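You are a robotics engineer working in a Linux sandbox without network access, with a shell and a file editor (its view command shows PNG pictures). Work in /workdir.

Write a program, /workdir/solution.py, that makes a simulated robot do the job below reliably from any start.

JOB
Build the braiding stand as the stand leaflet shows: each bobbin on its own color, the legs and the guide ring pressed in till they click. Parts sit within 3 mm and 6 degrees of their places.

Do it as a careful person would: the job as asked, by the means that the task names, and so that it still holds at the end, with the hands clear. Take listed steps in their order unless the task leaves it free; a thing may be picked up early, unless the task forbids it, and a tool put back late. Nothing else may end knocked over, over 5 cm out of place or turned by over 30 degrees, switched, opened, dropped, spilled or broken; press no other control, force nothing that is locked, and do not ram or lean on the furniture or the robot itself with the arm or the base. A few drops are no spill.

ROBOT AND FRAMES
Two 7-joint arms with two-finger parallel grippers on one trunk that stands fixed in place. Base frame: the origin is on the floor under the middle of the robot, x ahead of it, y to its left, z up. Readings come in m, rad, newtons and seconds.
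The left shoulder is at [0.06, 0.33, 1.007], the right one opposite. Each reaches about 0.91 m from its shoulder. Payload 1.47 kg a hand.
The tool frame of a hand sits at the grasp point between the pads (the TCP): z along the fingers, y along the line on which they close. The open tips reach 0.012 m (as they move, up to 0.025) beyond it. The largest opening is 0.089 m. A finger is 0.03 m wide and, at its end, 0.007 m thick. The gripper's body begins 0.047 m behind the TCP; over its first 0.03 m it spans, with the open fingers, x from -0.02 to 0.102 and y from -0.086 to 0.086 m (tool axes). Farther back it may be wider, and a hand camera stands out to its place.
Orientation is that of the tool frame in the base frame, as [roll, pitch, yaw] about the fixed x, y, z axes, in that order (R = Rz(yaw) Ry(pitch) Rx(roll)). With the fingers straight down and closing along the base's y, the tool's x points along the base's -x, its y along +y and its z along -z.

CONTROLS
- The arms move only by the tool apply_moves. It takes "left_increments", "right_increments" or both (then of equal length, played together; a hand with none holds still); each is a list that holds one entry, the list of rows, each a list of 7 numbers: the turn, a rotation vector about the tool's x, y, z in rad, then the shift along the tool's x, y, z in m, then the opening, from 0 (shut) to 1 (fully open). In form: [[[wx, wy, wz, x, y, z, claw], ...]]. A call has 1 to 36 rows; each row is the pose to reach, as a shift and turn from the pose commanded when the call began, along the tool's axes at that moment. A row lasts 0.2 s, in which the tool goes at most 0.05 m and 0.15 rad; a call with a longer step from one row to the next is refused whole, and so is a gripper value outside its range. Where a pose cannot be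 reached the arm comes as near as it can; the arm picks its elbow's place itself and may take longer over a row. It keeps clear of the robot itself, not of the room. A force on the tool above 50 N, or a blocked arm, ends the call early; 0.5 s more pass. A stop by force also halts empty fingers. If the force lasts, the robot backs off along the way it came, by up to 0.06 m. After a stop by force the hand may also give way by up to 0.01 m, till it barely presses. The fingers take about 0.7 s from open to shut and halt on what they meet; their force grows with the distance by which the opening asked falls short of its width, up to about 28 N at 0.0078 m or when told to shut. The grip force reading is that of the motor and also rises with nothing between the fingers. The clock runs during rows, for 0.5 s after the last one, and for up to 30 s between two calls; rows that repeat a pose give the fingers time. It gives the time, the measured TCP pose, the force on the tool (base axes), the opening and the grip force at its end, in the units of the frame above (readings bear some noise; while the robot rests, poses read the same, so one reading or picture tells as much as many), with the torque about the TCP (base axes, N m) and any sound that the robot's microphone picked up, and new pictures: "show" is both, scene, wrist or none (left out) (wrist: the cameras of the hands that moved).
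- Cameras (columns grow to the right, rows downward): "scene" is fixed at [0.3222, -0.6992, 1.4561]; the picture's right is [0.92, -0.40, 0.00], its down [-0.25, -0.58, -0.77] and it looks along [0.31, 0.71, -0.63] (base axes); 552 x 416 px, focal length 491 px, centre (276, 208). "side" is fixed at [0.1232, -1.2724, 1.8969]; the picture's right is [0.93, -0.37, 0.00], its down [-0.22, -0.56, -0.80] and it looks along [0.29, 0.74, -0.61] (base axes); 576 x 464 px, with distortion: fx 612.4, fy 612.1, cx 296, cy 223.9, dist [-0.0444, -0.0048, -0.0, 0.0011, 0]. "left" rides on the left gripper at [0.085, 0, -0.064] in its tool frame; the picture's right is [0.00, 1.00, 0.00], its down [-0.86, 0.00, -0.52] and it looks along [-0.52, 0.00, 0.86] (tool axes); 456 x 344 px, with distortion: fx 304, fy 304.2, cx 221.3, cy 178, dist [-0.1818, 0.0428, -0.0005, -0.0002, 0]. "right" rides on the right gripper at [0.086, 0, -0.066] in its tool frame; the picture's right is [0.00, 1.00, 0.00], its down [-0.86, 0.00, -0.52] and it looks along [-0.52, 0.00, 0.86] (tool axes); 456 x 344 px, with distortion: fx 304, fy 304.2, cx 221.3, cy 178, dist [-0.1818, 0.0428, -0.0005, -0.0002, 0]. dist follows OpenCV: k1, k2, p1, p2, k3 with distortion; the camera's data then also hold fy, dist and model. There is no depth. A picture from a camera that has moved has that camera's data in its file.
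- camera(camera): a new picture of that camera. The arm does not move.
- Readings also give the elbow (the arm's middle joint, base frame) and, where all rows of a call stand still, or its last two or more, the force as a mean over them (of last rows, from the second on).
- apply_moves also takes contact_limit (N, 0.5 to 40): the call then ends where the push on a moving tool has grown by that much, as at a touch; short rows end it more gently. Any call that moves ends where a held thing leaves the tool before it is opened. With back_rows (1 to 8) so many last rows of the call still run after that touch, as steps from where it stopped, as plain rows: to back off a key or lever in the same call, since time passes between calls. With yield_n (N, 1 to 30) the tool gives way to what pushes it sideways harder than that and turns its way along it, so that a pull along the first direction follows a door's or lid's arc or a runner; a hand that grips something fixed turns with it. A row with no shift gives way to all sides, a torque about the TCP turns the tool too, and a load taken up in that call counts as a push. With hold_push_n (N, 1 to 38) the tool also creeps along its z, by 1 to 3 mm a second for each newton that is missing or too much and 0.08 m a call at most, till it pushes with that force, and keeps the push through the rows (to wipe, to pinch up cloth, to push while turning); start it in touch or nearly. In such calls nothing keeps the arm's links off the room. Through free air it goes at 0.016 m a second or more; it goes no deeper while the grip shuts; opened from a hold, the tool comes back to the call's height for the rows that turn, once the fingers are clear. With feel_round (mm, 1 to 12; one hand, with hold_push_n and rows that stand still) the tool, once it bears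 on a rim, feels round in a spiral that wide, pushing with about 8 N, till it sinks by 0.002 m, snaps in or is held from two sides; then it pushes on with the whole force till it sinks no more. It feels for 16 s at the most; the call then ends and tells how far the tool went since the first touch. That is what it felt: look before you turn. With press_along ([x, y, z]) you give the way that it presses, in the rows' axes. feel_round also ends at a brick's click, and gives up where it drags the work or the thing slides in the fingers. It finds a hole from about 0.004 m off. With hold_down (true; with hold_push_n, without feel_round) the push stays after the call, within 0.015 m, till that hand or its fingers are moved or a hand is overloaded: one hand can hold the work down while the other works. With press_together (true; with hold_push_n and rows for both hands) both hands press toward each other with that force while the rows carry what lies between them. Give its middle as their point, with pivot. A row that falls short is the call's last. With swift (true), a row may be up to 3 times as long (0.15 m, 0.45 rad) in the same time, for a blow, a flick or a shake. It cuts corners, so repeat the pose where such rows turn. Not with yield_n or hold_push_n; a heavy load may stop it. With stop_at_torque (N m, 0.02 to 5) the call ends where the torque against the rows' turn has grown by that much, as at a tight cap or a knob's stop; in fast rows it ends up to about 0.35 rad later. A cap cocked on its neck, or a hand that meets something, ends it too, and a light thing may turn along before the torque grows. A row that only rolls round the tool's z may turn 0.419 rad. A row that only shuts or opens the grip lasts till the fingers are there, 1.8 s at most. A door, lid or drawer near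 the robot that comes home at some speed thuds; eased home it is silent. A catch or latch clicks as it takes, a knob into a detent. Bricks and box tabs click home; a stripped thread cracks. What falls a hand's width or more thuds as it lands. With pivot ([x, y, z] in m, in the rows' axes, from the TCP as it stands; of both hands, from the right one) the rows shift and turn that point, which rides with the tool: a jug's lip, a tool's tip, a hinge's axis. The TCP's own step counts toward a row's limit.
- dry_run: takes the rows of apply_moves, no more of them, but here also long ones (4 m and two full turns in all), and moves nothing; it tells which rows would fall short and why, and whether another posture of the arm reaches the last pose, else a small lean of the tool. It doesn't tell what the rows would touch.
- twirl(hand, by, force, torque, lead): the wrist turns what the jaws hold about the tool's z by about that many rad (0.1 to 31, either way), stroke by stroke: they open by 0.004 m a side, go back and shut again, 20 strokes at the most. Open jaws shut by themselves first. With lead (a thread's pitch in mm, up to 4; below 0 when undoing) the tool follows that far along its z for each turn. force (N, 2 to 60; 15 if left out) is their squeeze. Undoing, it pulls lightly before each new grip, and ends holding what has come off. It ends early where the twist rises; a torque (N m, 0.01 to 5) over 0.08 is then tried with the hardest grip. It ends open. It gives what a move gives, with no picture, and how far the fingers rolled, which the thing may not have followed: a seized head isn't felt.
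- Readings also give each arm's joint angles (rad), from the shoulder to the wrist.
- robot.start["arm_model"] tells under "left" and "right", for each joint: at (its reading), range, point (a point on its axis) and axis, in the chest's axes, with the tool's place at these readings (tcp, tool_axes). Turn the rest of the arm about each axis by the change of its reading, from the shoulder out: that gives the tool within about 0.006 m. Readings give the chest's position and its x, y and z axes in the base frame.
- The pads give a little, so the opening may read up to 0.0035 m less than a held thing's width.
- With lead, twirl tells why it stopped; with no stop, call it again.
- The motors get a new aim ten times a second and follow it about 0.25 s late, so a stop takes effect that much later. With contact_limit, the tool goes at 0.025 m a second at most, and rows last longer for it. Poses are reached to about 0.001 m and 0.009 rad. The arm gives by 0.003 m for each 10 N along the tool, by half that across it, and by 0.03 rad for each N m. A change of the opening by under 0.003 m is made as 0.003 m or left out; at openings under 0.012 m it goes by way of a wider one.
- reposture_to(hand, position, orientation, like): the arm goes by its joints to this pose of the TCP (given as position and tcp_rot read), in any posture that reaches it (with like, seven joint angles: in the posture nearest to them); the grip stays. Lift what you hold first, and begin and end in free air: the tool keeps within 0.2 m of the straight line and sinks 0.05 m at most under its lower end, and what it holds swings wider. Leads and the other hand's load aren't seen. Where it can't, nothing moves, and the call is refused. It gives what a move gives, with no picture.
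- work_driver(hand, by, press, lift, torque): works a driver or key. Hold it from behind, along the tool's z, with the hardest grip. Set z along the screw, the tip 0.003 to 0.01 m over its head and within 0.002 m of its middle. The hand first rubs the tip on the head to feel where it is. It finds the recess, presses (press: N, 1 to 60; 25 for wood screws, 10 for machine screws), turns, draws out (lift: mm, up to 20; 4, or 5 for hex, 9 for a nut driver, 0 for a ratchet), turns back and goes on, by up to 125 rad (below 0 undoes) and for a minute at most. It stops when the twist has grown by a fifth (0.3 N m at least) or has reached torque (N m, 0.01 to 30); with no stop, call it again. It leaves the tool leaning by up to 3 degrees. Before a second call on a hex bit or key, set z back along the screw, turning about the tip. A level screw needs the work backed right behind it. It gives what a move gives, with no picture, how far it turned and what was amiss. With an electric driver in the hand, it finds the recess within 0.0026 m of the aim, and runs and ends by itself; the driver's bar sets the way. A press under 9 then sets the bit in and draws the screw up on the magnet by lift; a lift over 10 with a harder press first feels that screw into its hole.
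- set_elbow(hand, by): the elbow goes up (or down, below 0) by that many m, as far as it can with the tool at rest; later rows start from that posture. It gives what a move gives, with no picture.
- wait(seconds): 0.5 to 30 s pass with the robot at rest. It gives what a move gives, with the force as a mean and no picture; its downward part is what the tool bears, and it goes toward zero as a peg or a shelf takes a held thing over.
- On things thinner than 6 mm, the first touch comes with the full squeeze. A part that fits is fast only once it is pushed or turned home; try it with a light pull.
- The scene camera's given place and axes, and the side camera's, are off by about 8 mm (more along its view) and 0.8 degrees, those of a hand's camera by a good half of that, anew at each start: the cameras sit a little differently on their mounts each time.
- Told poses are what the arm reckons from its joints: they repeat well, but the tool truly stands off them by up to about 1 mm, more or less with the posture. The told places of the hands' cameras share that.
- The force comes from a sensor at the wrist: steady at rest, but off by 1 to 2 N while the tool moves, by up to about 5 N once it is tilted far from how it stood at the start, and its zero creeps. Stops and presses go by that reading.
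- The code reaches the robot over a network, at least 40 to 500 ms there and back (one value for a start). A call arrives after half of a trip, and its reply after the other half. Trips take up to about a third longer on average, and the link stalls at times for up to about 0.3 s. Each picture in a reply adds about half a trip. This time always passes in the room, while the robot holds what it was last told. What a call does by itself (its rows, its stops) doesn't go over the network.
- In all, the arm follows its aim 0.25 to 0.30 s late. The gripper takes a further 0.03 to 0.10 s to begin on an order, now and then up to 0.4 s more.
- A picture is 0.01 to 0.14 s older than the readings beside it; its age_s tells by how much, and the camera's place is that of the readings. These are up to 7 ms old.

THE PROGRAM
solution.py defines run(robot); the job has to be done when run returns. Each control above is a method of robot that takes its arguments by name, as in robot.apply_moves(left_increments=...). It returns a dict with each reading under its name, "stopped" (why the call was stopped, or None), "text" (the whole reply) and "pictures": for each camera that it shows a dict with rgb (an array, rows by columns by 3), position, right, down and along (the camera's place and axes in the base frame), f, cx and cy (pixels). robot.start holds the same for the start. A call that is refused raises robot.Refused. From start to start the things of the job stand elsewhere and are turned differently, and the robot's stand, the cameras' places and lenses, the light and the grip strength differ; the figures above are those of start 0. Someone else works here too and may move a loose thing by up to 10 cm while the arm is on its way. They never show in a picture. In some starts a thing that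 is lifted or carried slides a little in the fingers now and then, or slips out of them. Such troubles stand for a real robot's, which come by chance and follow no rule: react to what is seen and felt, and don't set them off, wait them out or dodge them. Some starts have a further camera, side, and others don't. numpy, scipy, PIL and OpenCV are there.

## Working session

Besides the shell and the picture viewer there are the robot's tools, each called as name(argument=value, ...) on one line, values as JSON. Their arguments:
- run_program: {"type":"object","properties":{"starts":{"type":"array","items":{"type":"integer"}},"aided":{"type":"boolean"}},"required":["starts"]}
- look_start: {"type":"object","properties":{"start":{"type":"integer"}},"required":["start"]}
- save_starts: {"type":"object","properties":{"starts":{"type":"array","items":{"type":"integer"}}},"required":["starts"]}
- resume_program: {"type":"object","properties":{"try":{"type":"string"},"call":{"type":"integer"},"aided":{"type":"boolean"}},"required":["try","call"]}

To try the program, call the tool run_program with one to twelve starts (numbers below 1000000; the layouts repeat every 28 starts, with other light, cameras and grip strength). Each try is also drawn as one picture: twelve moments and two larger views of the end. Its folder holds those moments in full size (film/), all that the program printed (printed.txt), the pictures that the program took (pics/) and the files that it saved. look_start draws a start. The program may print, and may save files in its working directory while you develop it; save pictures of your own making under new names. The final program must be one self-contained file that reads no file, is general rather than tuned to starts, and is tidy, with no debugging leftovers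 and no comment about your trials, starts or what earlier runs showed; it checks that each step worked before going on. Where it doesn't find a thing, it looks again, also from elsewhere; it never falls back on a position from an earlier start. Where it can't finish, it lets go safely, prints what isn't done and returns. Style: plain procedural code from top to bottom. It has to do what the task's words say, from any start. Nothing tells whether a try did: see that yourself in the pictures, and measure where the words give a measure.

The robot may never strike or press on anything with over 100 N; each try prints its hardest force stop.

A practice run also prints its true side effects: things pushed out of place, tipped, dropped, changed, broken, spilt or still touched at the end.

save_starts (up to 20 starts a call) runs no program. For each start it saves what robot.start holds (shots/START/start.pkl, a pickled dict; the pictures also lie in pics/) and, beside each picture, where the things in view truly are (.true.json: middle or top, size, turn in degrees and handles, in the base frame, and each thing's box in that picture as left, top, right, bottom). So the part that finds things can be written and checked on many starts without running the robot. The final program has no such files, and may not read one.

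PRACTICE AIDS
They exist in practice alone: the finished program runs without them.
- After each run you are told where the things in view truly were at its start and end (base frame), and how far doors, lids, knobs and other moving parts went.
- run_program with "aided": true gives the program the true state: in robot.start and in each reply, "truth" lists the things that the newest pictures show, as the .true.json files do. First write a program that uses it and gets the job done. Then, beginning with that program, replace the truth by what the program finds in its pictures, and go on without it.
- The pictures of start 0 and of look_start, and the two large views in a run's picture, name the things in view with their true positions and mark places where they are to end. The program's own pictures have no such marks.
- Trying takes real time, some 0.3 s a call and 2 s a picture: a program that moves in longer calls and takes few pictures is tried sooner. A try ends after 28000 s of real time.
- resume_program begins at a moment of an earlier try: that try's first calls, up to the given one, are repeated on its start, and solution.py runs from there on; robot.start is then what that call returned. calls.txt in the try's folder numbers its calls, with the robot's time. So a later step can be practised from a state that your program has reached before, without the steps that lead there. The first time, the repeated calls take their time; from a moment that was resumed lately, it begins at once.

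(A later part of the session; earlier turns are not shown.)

run_program(starts=[28,29,30,31,32,33,34,35,36,37,38,39], aided=true)

```text
start 28: the program ran to its end; ended at 73 s after 43 calls; force stops 0; side effects: none; picture: runs/014_start28/film.png
truly, at the start (base frame, m): large counterweight middle [0.556, -0.073, 0.755], turned -117.0 degrees; small counterweight middle [0.499, -0.291, 0.755], turned -81.0 degrees; wound bobbin middle [0.831, 0.271, 0.758], turned -146.0 degrees; wound bobbin middle [0.493, 0.225, 0.766], turned 153.0 degrees; wound bobbin middle [0.65, 0.323, 0.766], turned 125.0 degrees; wound bobbin middle [0.805, 0.164, 0.766], turned -99.0 degrees; round stand top middle [0.71, -0.21, 0.77], turned -90.0 degrees; stand leg middle [0.56, 0.185, 0.823], turned -90.0 degrees; stand leg middle [0.62, 0.185, 0.823], turned -90.0 degrees; stand leg middle [0.68, 0.185, 0.823], turned -90.0 degrees; stand leg middle [0.74, 0.185, 0.823], turned -90.0 degrees; guide ring middle [0.746, -0.338, 0.75], turned 68.0 degrees
truly, at the end (base frame, m): large counterweight middle [0.556, -0.073, 0.755], turned -117.0 degrees; small counterweight middle [0.499, -0.291, 0.755], turned -81.0 degrees; wound bobbin middle [0.831, 0.271, 0.758], turned -146.0 degrees; wound bobbin middle [0.493, 0.225, 0.766], turned 153.0 degrees; wound bobbin middle [0.65, 0.323, 0.766], turned 125.0 degrees; wound bobbin middle [0.805, 0.164, 0.766], turned -99.0 degrees; round stand top middle [0.71, -0.21, 0.77], turned -90.0 degrees; stand leg middle [0.56, 0.185, 0.823], turned -90.0 degrees; stand leg middle [0.62, 0.185, 0.823], turned -90.0 degrees; stand leg middle [0.68, 0.185, 0.823], turned -90.0 degrees; stand leg middle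 [0.74, 0.185, 0.823], turned -90.0 degrees; guide ring middle [0.746, -0.338, 0.75], turned 68.0 degrees; stand base middle [0.69, 0.015, 0.776], turned -90.0 degrees; stand parts board middle [0.65, 0.015, 0.753], turned -90.0 degrees; stand leaflet middle [0.966, -0.022, 0.873], turned -87.0 degrees
9.2 [0.031, -0.703, 0.026, 2.346, 0.009, 1.302, 0.049] [-0.028, -0.696, -0.099, 2.339, -0.051, 1.297, -0.103]
max elbow y 0.3329

start 29: the program ran to its end; ended at 62 s after 42 calls; force stops 0; side effects: none; picture: runs/014_start29/film.png
truly, at the start (base frame, m): large counterweight middle [0.729, -0.125, 0.755], turned -94.0 degrees; small counterweight middle [0.472, -0.249, 0.755], turned -152.0 degrees; wound bobbin middle [0.461, 0.227, 0.766], turned 135.0 degrees; wound bobbin middle [0.419, 0.172, 0.762], turned 19.0 degrees; wound bobbin middle [0.715, 0.367, 0.755], turned -177.0 degrees; wound bobbin middle [0.756, 0.275, 0.766], turned 157.0 degrees; round stand top middle [0.66, -0.21, 0.77], turned -90.0 degrees; stand leg middle [0.51, 0.185, 0.823], turned -90.0 degrees; stand leg middle [0.57, 0.185, 0.823], turned -90.0 degrees; stand leg middle [0.63, 0.185, 0.823], turned -90.0 degrees; stand leg middle [0.69, 0.185, 0.823], turned -90.0 degrees; guide ring middle [0.561, -0.368, 0.75], turned 127.0 degrees; stand parts board middle [0.6, 0.015, 0.753], turned -90.0 degrees; stand base middle [0.64, 0.015, 0.776], turned -90.0 degrees
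truly, at the end (base frame, m): large counterweight middle [0.729, -0.125, 0.755], turned -94.0 degrees; small counterweight middle [0.472, -0.249, 0.755], turned -152.0 degrees; wound bobbin middle [0.461, 0.227, 0.766], turned 135.0 degrees; wound bobbin middle [0.419, 0.172, 0.762], turned 19.0 degrees; wound bobbin middle [0.715, 0.367, 0.755], turned -177.0 degrees; wound bobbin middle [0.756, 0.275, 0.766], turned 157.0 degrees; round stand top middle [0.66, -0.21, 0.77], turned -90.0 degrees; stand leg middle [0.51, 0.185, 0.823], turned -90.0 degrees; stand leg middle [0.57, 0.185, 0.823], turned -90.0 degrees; stand leg middle [0.63, 0.185, 0.823], turned -90.0 degrees; stand leg middle [0.69, 0.185, 0.823], turned -90.0 degrees; guide ring middle [0.561, -0.368, 0.75], turned 127.0 degrees; stand base middle [0.64, 0.015, 0.776], turned -90.0 degrees; stand parts board middle [0.6, 0.015, 0.753], turned -90.0 degrees; stand leaflet middle [0.926, 0.075, 0.873], turned -93.0 degrees
8.9 [0.0, -0.707, 0.049, 2.349, 0.024, 1.297, 0.037] [-0.026, -0.688, -0.105, 2.33, -0.049, 1.306, -0.106]
max elbow y 0.3329

start 30: the program ran to its end; ended at 71 s after 43 calls; force stops 0; side effects: none; picture: runs/014_start30/film.png
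truly, at the start (base frame, m): large counterweight middle [0.505, -0.199, 0.755], turned 28.0 degrees; small counterweight middle [0.621, -0.463, 0.747], turned 69.0 degrees; wound bobbin middle [0.73, 0.179, 0.766], turned -135.0 degrees; wound bobbin middle [0.635, 0.235, 0.766], turned -158.0 degrees; wound bobbin middle [0.496, -0.074, 0.766], turned 128.0 degrees; wound bobbin middle [0.707, 0.273, 0.755], turned -180.0 degrees; round stand top middle [0.71, -0.31, 0.77], turned -90.0 degrees; stand leg middle [0.56, 0.085, 0.823], turned -90.0 degrees; stand leg middle [0.62, 0.085, 0.823], turned -90.0 degrees; stand leg middle [0.68, 0.085, 0.823], turned -90.0 degrees; stand leg middle [0.74, 0.085, 0.823], turned -90.0 degrees; guide ring middle [0.487, -0.36, 0.758], turned 90.0 degrees
truly, at the end (base frame, m): large counterweight middle [0.505, -0.199, 0.755], turned 28.0 degrees; small counterweight middle [0.621, -0.463, 0.747], turned 69.0 degrees; wound bobbin middle [0.73, 0.179, 0.766], turned -135.0 degrees; wound bobbin middle [0.635, 0.235, 0.766], turned -158.0 degrees; wound bobbin middle [0.496, -0.074, 0.766], turned 128.0 degrees; wound bobbin middle [0.707, 0.273, 0.755], turned -180.0 degrees; round stand top middle [0.71, -0.31, 0.77], turned -90.0 degrees; stand leg middle [0.56, 0.085, 0.823], turned -90.0 degrees; stand leg middle [0.62, 0.085, 0.823], turned -90.0 degrees; stand leg middle [0.68, 0.085, 0.823], turned -90.0 degrees; stand leg middle [0.74, 0.085, 0.823], turned -90.0 degrees; guide ring middle [0.487, -0.36, 0.758], turned 90.0 degrees; stand base middle [0.69, -0.085, 0.776], turned -90.0 degrees; stand parts board middle [0.65, -0.085, 0.753], turned -90.0 degrees; stand leaflet middle [0.947, -0.105, 0.873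], turned -94.0 degrees
8.9 [0.021, -0.705, 0.037, 2.347, 0.012, 1.297, 0.049] [-0.042, -0.698, -0.089, 2.346, -0.044, 1.292, -0.105]
max elbow y 0.331

start 31: the program ran to its end; ended at 72 s after 42 calls; force stops 0; side effects: none; picture: runs/014_start31/film.png
truly, at the start (base frame, m): large counterweight middle [0.576, -0.036, 0.755], turned -94.0 degrees; small counterweight middle [0.652, -0.208, 0.755], turned -174.0 degrees; wound bobbin middle [0.635, 0.304, 0.766], turned 71.0 degrees; wound bobbin middle [0.693, 0.425, 0.755], turned -7.0 degrees; wound bobbin middle [0.563, 0.381, 0.766], turned -32.0 degrees; wound bobbin middle [0.723, 0.294, 0.766], turned -40.0 degrees; round stand top middle [0.76, -0.16, 0.77], turned -90.0 degrees; stand leg middle [0.61, 0.235, 0.823], turned -90.0 degrees; stand leg middle [0.67, 0.235, 0.823], turned -90.0 degrees; stand leg middle [0.73, 0.235, 0.823], turned -90.0 degrees; stand leg middle [0.79, 0.235, 0.823], turned -90.0 degrees; guide ring middle [0.526, -0.278, 0.754], turned 8.0 degrees; stand parts board middle [0.7, 0.065, 0.753], turned -90.0 degrees; stand base middle [0.74, 0.065, 0.776], turned -90.0 degrees
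truly, at the end (base frame, m): large counterweight middle [0.576, -0.036, 0.755], turned -94.0 degrees; small counterweight middle [0.652, -0.208, 0.755], turned -174.0 degrees; wound bobbin middle [0.635, 0.304, 0.766], turned 71.0 degrees; wound bobbin middle [0.693, 0.425, 0.755], turned -7.0 degrees; wound bobbin middle [0.563, 0.381, 0.766], turned -32.0 degrees; wound bobbin middle [0.723, 0.294, 0.766], turned -40.0 degrees; round stand top middle [0.76, -0.16, 0.77], turned -90.0 degrees; stand leg middle [0.61, 0.235, 0.823], turned -90.0 degrees; stand leg middle [0.67, 0.235, 0.823], turned -90.0 degrees; stand leg middle [0.73, 0.235, 0.823], turned -90.0 degrees; stand leg middle [0.79, 0.235, 0.823], turned -90.0 degrees; guide ring middle [0.526, -0.278, 0.754], turned 8.0 degrees; stand base middle [0.74, 0.065, 0.776], turned -90.0 degrees; stand parts board middle [0.7, 0.065, 0.753], turned -90.0 degrees; stand leaflet middle [0.995, 0.044, 0.873], turned -87.0 degrees
9.8 [0.01, -0.707, 0.042, 2.351, 0.017, 1.295, 0.045] [-0.04, -0.693, -0.094, 2.339, -0.038, 1.297, -0.115]
max elbow y 0.335

start 32: the program ran to its end; ended at 73 s after 43 calls; force stops 0; side effects: none; picture: runs/014_start32/film.png
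truly, at the start (base frame, m): large counterweight middle [0.378, -0.178, 0.753], turned -79.0 degrees; small counterweight middle [0.597, -0.407, 0.755], turned -177.0 degrees; wound bobbin middle [0.386, -0.096, 0.766], turned -42.0 degrees; wound bobbin middle [0.547, 0.141, 0.766], turned -73.0 degrees; wound bobbin middle [0.659, 0.258, 0.761], turned 12.0 degrees; wound bobbin middle [0.393, 0.045, 0.766], turned 5.0 degrees; round stand top middle [0.61, -0.31, 0.77], turned -90.0 degrees; stand leg middle [0.46, 0.085, 0.823], turned -90.0 degrees; stand leg middle [0.52, 0.085, 0.823], turned -90.0 degrees; stand leg middle [0.58, 0.085, 0.823], turned -90.0 degrees; stand leg middle [0.64, 0.085, 0.823], turned -90.0 degrees; guide ring middle [0.397, -0.42, 0.755], turned -23.0 degrees; stand base middle [0.59, -0.085, 0.776], turned -90.0 degrees; stand parts board middle [0.55, -0.085, 0.753], turned -90.0 degrees
truly, at the end (base frame, m): large counterweight middle [0.378, -0.178, 0.753], turned -79.0 degrees; small counterweight middle [0.597, -0.407, 0.755], turned -177.0 degrees; wound bobbin middle [0.386, -0.096, 0.766], turned -42.0 degrees; wound bobbin middle [0.547, 0.141, 0.766], turned -73.0 degrees; wound bobbin middle [0.659, 0.258, 0.761], turned 12.0 degrees; wound bobbin middle [0.393, 0.045, 0.766], turned 5.0 degrees; round stand top middle [0.61, -0.31, 0.77], turned -90.0 degrees; stand leg middle [0.46, 0.085, 0.823], turned -90.0 degrees; stand leg middle [0.52, 0.085, 0.823], turned -90.0 degrees; stand leg middle [0.58, 0.085, 0.823], turned -90.0 degrees; stand leg middle [0.64, 0.085, 0.823], turned -90.0 degrees; guide ring middle [0.397, -0.42, 0.755], turned -23.0 degrees; stand base middle [0.59, -0.085, 0.776],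 turned -90.0 degrees; stand parts board middle [0.55, -0.085, 0.753], turned -90.0 degrees; stand leaflet middle [0.878, -0.136, 0.873], turned -88.0 degrees
9.9 [0.007, -0.705, 0.04, 2.347, 0.023, 1.3, 0.037] [-0.035, -0.693, -0.098, 2.335, -0.04, 1.299, -0.11]
max elbow y 0.3292

start 33: the program ran to its end; ended at 73 s after 43 calls; force stops 0; side effects: none; picture: runs/014_start33/film.png
truly, at the start (base frame, m): large counterweight middle [0.451, -0.062, 0.755], turned -5.0 degrees; small counterweight middle [0.426, -0.215, 0.752], turned -67.0 degrees; wound bobbin middle [0.698, 0.194, 0.766], turned 36.0 degrees; wound bobbin middle [0.469, 0.114, 0.766], turned 136.0 degrees; wound bobbin middle [0.497, 0.184, 0.766], turned -119.0 degrees; wound bobbin middle [0.716, 0.379, 0.766], turned -8.0 degrees; round stand top middle [0.66, -0.16, 0.77], turned -90.0 degrees; stand leg middle [0.51, 0.235, 0.823], turned -90.0 degrees; stand leg middle [0.57, 0.235, 0.823], turned -90.0 degrees; stand leg middle [0.63, 0.235, 0.823], turned -90.0 degrees; stand leg middle [0.69, 0.235, 0.823], turned -90.0 degrees; guide ring middle [0.527, -0.147, 0.758], turned -43.0 degrees
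truly, at the end (base frame, m): large counterweight middle [0.451, -0.062, 0.755], turned -5.0 degrees; small counterweight middle [0.426, -0.215, 0.752], turned -67.0 degrees; wound bobbin middle [0.698, 0.194, 0.766], turned 36.0 degrees; wound bobbin middle [0.469, 0.114, 0.766], turned 136.0 degrees; wound bobbin middle [0.497, 0.184, 0.766], turned -119.0 degrees; wound bobbin middle [0.716, 0.379, 0.766], turned -8.0 degrees; round stand top middle [0.66, -0.16, 0.77], turned -90.0 degrees; stand leg middle [0.51, 0.235, 0.823], turned -90.0 degrees; stand leg middle [0.57, 0.235, 0.823], turned -90.0 degrees; stand leg middle [0.63, 0.235, 0.823], turned -90.0 degrees; stand leg middle [0.69, 0.235, 0.823], turned -90.0 degrees; guide ring middle [0.527, -0.147, 0.758], turned -43.0 degrees; stand base middle [0.64, 0.065, 0.776], turned -90.0 degrees; stand parts board middle [0.6, 0.065, 0.753], turned -90.0 degrees; stand leaflet middle [0.944, 0.048, 0.873], turned -80.0 degrees
9.1 [0.019, -0.705, 0.038, 2.347, 0.01, 1.3, 0.049] [-0.017, -0.695, -0.112, 2.337, -0.049, 1.297, -0.108]
max elbow y 0.3371

start 34: the program ran to its end; ended at 62 s after 42 calls; force stops 0; side effects: none; picture: runs/014_start34/film.png
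truly, at the start (base frame, m): large counterweight middle [0.393, 0.116, 0.755], turned 3.0 degrees; small counterweight middle [0.38, -0.208, 0.753], turned 130.0 degrees; wound bobbin middle [0.589, 0.306, 0.766], turned -70.0 degrees; wound bobbin middle [0.402, 0.319, 0.766], turned 146.0 degrees; wound bobbin middle [0.703, 0.304, 0.766], turned -20.0 degrees; wound bobbin middle [0.748, 0.378, 0.755], turned -90.0 degrees; round stand top middle [0.61, -0.16, 0.77], turned -90.0 degrees; stand leg middle [0.46, 0.235, 0.823], turned -90.0 degrees; stand leg middle [0.52, 0.235, 0.823], turned -90.0 degrees; stand leg middle [0.58, 0.235, 0.823], turned -90.0 degrees; stand leg middle [0.64, 0.235, 0.823], turned -90.0 degrees; guide ring middle [0.473, -0.236, 0.758], turned 169.0 degrees; stand base middle [0.59, 0.065, 0.776], turned -90.0 degrees; stand parts board middle [0.55, 0.065, 0.753], turned -90.0 degrees
truly, at the end (base frame, m): large counterweight middle [0.393, 0.116, 0.755], turned 3.0 degrees; small counterweight middle [0.38, -0.208, 0.753], turned 130.0 degrees; wound bobbin middle [0.589, 0.306, 0.766], turned -70.0 degrees; wound bobbin middle [0.402, 0.319, 0.766], turned 146.0 degrees; wound bobbin middle [0.703, 0.304, 0.766], turned -20.0 degrees; wound bobbin middle [0.748, 0.378, 0.755], turned -90.0 degrees; round stand top middle [0.61, -0.16, 0.77], turned -90.0 degrees; stand leg middle [0.46, 0.235, 0.823], turned -90.0 degrees; stand leg middle [0.52, 0.235, 0.823], turned -90.0 degrees; stand leg middle [0.58, 0.235, 0.823], turned -90.0 degrees; stand leg middle [0.64, 0.235, 0.823], turned -90.0 degrees; guide ring middle [0.473, -0.236, 0.758], turned 169.0 degrees; stand base middle [0.59, 0.065, 0.776], turned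 -90.0 degrees; stand parts board middle [0.55, 0.065, 0.753], turned -90.0 degrees; stand leaflet middle [0.89, 0.109, 0.873], turned -84.0 degrees
8.8 [0.019, -0.709, 0.037, 2.347, 0.014, 1.3, 0.045] [-0.045, -0.695, -0.089, 2.339, -0.04, 1.299, -0.119]
max elbow y 0.3389

start 35: the program ran to its end; ended at 73 s after 44 calls; force stops 0; side effects: none; picture: runs/014_start35/film.png
truly, at the start (base frame, m): large counterweight middle [0.566, -0.127, 0.755], turned 21.0 degrees; small counterweight middle [0.557, -0.235, 0.755], turned 91.0 degrees; wound bobbin middle [0.803, 0.196, 0.766], turned 154.0 degrees; wound bobbin middle [0.542, 0.266, 0.766], turned 167.0 degrees; wound bobbin middle [0.468, 0.063, 0.758], turned -156.0 degrees; wound bobbin middle [0.646, 0.359, 0.761], turned 47.0 degrees; round stand top middle [0.71, -0.21, 0.77], turned -90.0 degrees; stand leg middle [0.56, 0.185, 0.823], turned -90.0 degrees; stand leg middle [0.62, 0.185, 0.823], turned -90.0 degrees; stand leg middle [0.68, 0.185, 0.823], turned -90.0 degrees; stand leg middle [0.74, 0.185, 0.823], turned -90.0 degrees; guide ring middle [0.473, -0.222, 0.756], turned 2.0 degrees; stand parts board middle [0.65, 0.015, 0.753], turned -90.0 degrees; stand base middle [0.69, 0.015, 0.776], turned -90.0 degrees
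truly, at the end (base frame, m): large counterweight middle [0.566, -0.127, 0.755], turned 21.0 degrees; small counterweight middle [0.557, -0.235, 0.755], turned 91.0 degrees; wound bobbin middle [0.803, 0.196, 0.766], turned 154.0 degrees; wound bobbin middle [0.542, 0.266, 0.766], turned 167.0 degrees; wound bobbin middle [0.468, 0.063, 0.758], turned -156.0 degrees; wound bobbin middle [0.646, 0.359, 0.761], turned 47.0 degrees; round stand top middle [0.71, -0.21, 0.77], turned -90.0 degrees; stand leg middle [0.56, 0.185, 0.823], turned -90.0 degrees; stand leg middle [0.62, 0.185, 0.823], turned -90.0 degrees; stand leg middle [0.68, 0.185, 0.823], turned -90.0 degrees; stand leg middle [0.74, 0.185, 0.823], turned -90.0 degrees; guide ring middle [0.473, -0.222, 0.756], turned 2.0 degrees; stand base middle [0.69, 0.015, 0.776], turned -90.0 degrees; stand parts board middle [0.65, 0.015, 0.753], turned -90.0 degrees; stand leaflet middle [0.959, -0.038, 0.873], turned -96.0 degrees
9.3 [0.003, -0.707, 0.045, 2.349, 0.023, 1.299, 0.037] [-0.031, -0.695, -0.098, 2.335, -0.044, 1.302, -0.105]
max elbow y 0.3291

start 36: the program ran to its end; ended at 78 s after 43 calls; force stops 0; side effects: none; picture: runs/014_start36/film.png
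truly, at the start (base frame, m): large counterweight middle [0.469, -0.131, 0.751], turned 21.0 degrees; small counterweight middle [0.6, -0.343, 0.755], turned 175.0 degrees; wound bobbin middle [0.766, 0.133, 0.766], turned 153.0 degrees; wound bobbin middle [0.76, 0.213, 0.766], turned 122.0 degrees; wound bobbin middle [0.51, 0.274, 0.755], turned 179.0 degrees; wound bobbin middle [0.668, 0.153, 0.766], turned 18.0 degrees; round stand top middle [0.71, -0.31, 0.77], turned -90.0 degrees; stand leg middle [0.56, 0.085, 0.823], turned -90.0 degrees; stand leg middle [0.62, 0.085, 0.823], turned -90.0 degrees; stand leg middle [0.68, 0.085, 0.823], turned -90.0 degrees; stand leg middle [0.74, 0.085, 0.823], turned -90.0 degrees; guide ring middle [0.48, -0.356, 0.757], turned 170.0 degrees; stand parts board middle [0.65, -0.085, 0.753], turned -90.0 degrees; stand base middle [0.69, -0.085, 0.776], turned -90.0 degrees
truly, at the end (base frame, m): large counterweight middle [0.469, -0.131, 0.751], turned 21.0 degrees; small counterweight middle [0.6, -0.343, 0.755], turned 175.0 degrees; wound bobbin middle [0.766, 0.133, 0.766], turned 153.0 degrees; wound bobbin middle [0.76, 0.213, 0.766], turned 122.0 degrees; wound bobbin middle [0.51, 0.274, 0.755], turned 179.0 degrees; wound bobbin middle [0.668, 0.153, 0.766], turned 18.0 degrees; round stand top middle [0.71, -0.31, 0.77], turned -90.0 degrees; stand leg middle [0.56, 0.085, 0.823], turned -90.0 degrees; stand leg middle [0.62, 0.085, 0.823], turned -90.0 degrees; stand leg middle [0.68, 0.085, 0.823], turned -90.0 degrees; stand leg middle [0.74, 0.085, 0.823], turned -90.0 degrees; guide ring middle [0.48, -0.356, 0.757], turned 170.0 degrees; stand base middle [0.69, -0.085, 0.776], turned -90.0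 degrees; stand parts board middle [0.65, -0.085, 0.753], turned -90.0 degrees; stand leaflet middle [0.971, -0.001, 0.873], turned -102.0 degrees
10.1 [0.014, -0.705, 0.038, 2.347, 0.019, 1.299, 0.04] [-0.038, -0.695, -0.098, 2.337, -0.038, 1.297, -0.119]
max elbow y 0.3301

start 37: the program ran to its end; ended at 87 s after 44 calls; force stops 0; side effects: none; picture: runs/014_start37/film.png
truly, at the start (base frame, m): large counterweight middle [0.471, -0.035, 0.752], turned -94.0 degrees; small counterweight middle [0.601, -0.374, 0.747], turned -34.0 degrees; wound bobbin middle [0.672, 0.285, 0.766], turned 133.0 degrees; wound bobbin middle [0.579, 0.179, 0.766], turned 51.0 degrees; wound bobbin middle [0.61, 0.308, 0.761], turned -161.0 degrees; wound bobbin middle [0.692, 0.094, 0.766], turned 46.0 degrees; round stand top middle [0.71, -0.26, 0.77], turned -90.0 degrees; stand leg middle [0.56, 0.135, 0.823], turned -90.0 degrees; stand leg middle [0.62, 0.135, 0.823], turned -90.0 degrees; stand leg middle [0.68, 0.135, 0.823], turned -90.0 degrees; stand leg middle [0.74, 0.135, 0.823], turned -90.0 degrees; guide ring middle [0.523, -0.236, 0.758], turned -70.0 degrees
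truly, at the end (base frame, m): large counterweight middle [0.471, -0.035, 0.752], turned -94.0 degrees; small counterweight middle [0.601, -0.374, 0.747], turned -34.0 degrees; wound bobbin middle [0.672, 0.285, 0.766], turned 133.0 degrees; wound bobbin middle [0.579, 0.179, 0.766], turned 51.0 degrees; wound bobbin middle [0.61, 0.308, 0.761], turned -161.0 degrees; wound bobbin middle [0.692, 0.094, 0.766], turned 46.0 degrees; round stand top middle [0.71, -0.26, 0.77], turned -90.0 degrees; stand leg middle [0.56, 0.135, 0.823], turned -90.0 degrees; stand leg middle [0.62, 0.135, 0.823], turned -90.0 degrees; stand leg middle [0.68, 0.135, 0.823], turned -90.0 degrees; stand leg middle [0.74, 0.135, 0.823], turned -90.0 degrees; guide ring middle [0.523, -0.236, 0.758], turned -70.0 degrees; stand base middle [0.69, -0.035, 0.776], turned -90.0 degrees; stand parts board middle [0.65, -0.035, 0.753], turned -90.0 degrees; stand leaflet middle [0.971, -0.026, 0.873], turned -94.0 degrees
10.0 [0.072, -0.7, 0.003, 2.344, -0.017, 1.304, 0.07] [-0.024, -0.695, -0.106, 2.339, -0.045, 1.299, -0.105]
time: 40.4
left_position: [0.6569, 0.0032, 0.9531]
left_tcp_rot: [3.138, -0.75, -0.524]
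left_contact_force: [0.1, -0.1, -0.5]
left_ft_torque: [-0.03, -0.05, 0.0]
left_opening: 0.0888
left_gripper_force: 0.2
left_joint angles: [0.087, 0.408, 0.389, 1.925, -0.583, 0.103, 0.422]
left_elbow: [0.219, 0.2
max elbow y 0.34

start 38: the program ran to its end; ended at 74 s after 43 calls; force stops 0; side effects: none; picture: runs/014_start38/film.png
truly, at the start (base frame, m): large counterweight middle [0.493, -0.033, 0.755], turned 30.0 degrees; small counterweight middle [0.479, -0.259, 0.752], turned 81.0 degrees; wound bobbin middle [0.469, 0.163, 0.761], turned -167.0 degrees; wound bobbin middle [0.645, 0.279, 0.766], turned 19.0 degrees; wound bobbin middle [0.582, 0.19, 0.766], turned -21.0 degrees; wound bobbin middle [0.856, 0.208, 0.755], turned 95.0 degrees; round stand top middle [0.71, -0.26, 0.77], turned -90.0 degrees; stand leg middle [0.56, 0.135, 0.823], turned -90.0 degrees; stand leg middle [0.62, 0.135, 0.823], turned -90.0 degrees; stand leg middle [0.68, 0.135, 0.823], turned -90.0 degrees; stand leg middle [0.74, 0.135, 0.823], turned -90.0 degrees; guide ring middle [0.555, -0.257, 0.758], turned -90.0 degrees; stand parts board middle [0.65, -0.035, 0.753], turned -90.0 degrees; stand base middle [0.69, -0.035, 0.776], turned -90.0 degrees
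truly, at the end (base frame, m): large counterweight middle [0.493, -0.033, 0.755], turned 30.0 degrees; small counterweight middle [0.479, -0.259, 0.752], turned 81.0 degrees; wound bobbin middle [0.469, 0.163, 0.761], turned -167.0 degrees; wound bobbin middle [0.645, 0.279, 0.766], turned 19.0 degrees; wound bobbin middle [0.582, 0.19, 0.766], turned -21.0 degrees; wound bobbin middle [0.856, 0.208, 0.755], turned 95.0 degrees; round stand top middle [0.71, -0.26, 0.77], turned -90.0 degrees; stand leg middle [0.56, 0.135, 0.823], turned -90.0 degrees; stand leg middle [0.62, 0.135, 0.823], turned -90.0 degrees; stand leg middle [0.68, 0.135, 0.823], turned -90.0 degrees; stand leg middle [0.74, 0.135, 0.823], turned -90.0 degrees; guide ring middle [0.555, -0.257, 0.758], turned -90.0 degrees; stand base middle [0.69, -0.035, 0.776], turned -90.0 degrees; stand parts board middle [0.65, -0.035, 0.753], turned -90.0 degrees; stand leaflet middle [0.981, 0.018, 0.873], turned -94.0 degrees
9.3 [0.0, -0.707, 0.049, 2.347, 0.024, 1.3, 0.037] [-0.037, -0.698, -0.098, 2.34, -0.04, 1.295, -0.112]
max elbow y 0.3268

start 39: the program ran to its end; ended at 64 s after 43 calls; force stops 0; side effects: none; picture: runs/014_start39/film.png
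truly, at the start (base frame, m): large counterweight middle [0.495, 0.083, 0.755], turned -179.0 degrees; small counterweight middle [0.622, -0.202, 0.755], turned 36.0 degrees; wound bobbin middle [0.652, 0.316, 0.766], turned 69.0 degrees; wound bobbin middle [0.812, 0.271, 0.766], turned 29.0 degrees; wound bobbin middle [0.491, 0.217, 0.766], turned -37.0 degrees; wound bobbin middle [0.449, 0.248, 0.755], turned -88.0 degrees; round stand top middle [0.71, -0.16, 0.77], turned -90.0 degrees; stand leg middle [0.56, 0.235, 0.823], turned -90.0 degrees; stand leg middle [0.62, 0.235, 0.823], turned -90.0 degrees; stand leg middle [0.68, 0.235, 0.823], turned -90.0 degrees; stand leg middle [0.74, 0.235, 0.823], turned -90.0 degrees; guide ring middle [0.541, -0.275, 0.755], turned 73.0 degrees; stand parts board middle [0.65, 0.065, 0.753], turned -90.0 degrees; stand base middle [0.69, 0.065, 0.776], turned -90.0 degrees
truly, at the end (base frame, m): large counterweight middle [0.495, 0.083, 0.755], turned -179.0 degrees; small counterweight middle [0.622, -0.202, 0.755], turned 36.0 degrees; wound bobbin middle [0.652, 0.316, 0.766], turned 69.0 degrees; wound bobbin middle [0.812, 0.271, 0.766], turned 29.0 degrees; wound bobbin middle [0.491, 0.217, 0.766], turned -37.0 degrees; wound bobbin middle [0.449, 0.248, 0.755], turned -88.0 degrees; round stand top middle [0.71, -0.16, 0.77], turned -90.0 degrees; stand leg middle [0.56, 0.235, 0.823], turned -90.0 degrees; stand leg middle [0.62, 0.235, 0.823], turned -90.0 degrees; stand leg middle [0.68, 0.235, 0.823], turned -90.0 degrees; stand leg middle [0.74, 0.235, 0.823], turned -90.0 degrees; guide ring middle [0.541, -0.275, 0.755], turned 73.0 degrees; stand base middle [0.69, 0.065, 0.776], turned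 -90.0 degrees; stand parts board middle [0.65, 0.065, 0.753], turned -90.0 degrees; stand leaflet middle [0.991, 0.098, 0.873], turned -88.0 degrees
8.6 [0.016, -0.702, 0.044, 2.344, 0.012, 1.302, 0.052] [-0.056, -0.695, -0.086, 2.339, -0.031, 1.297, -0.124]
max elbow y 0.3351
```

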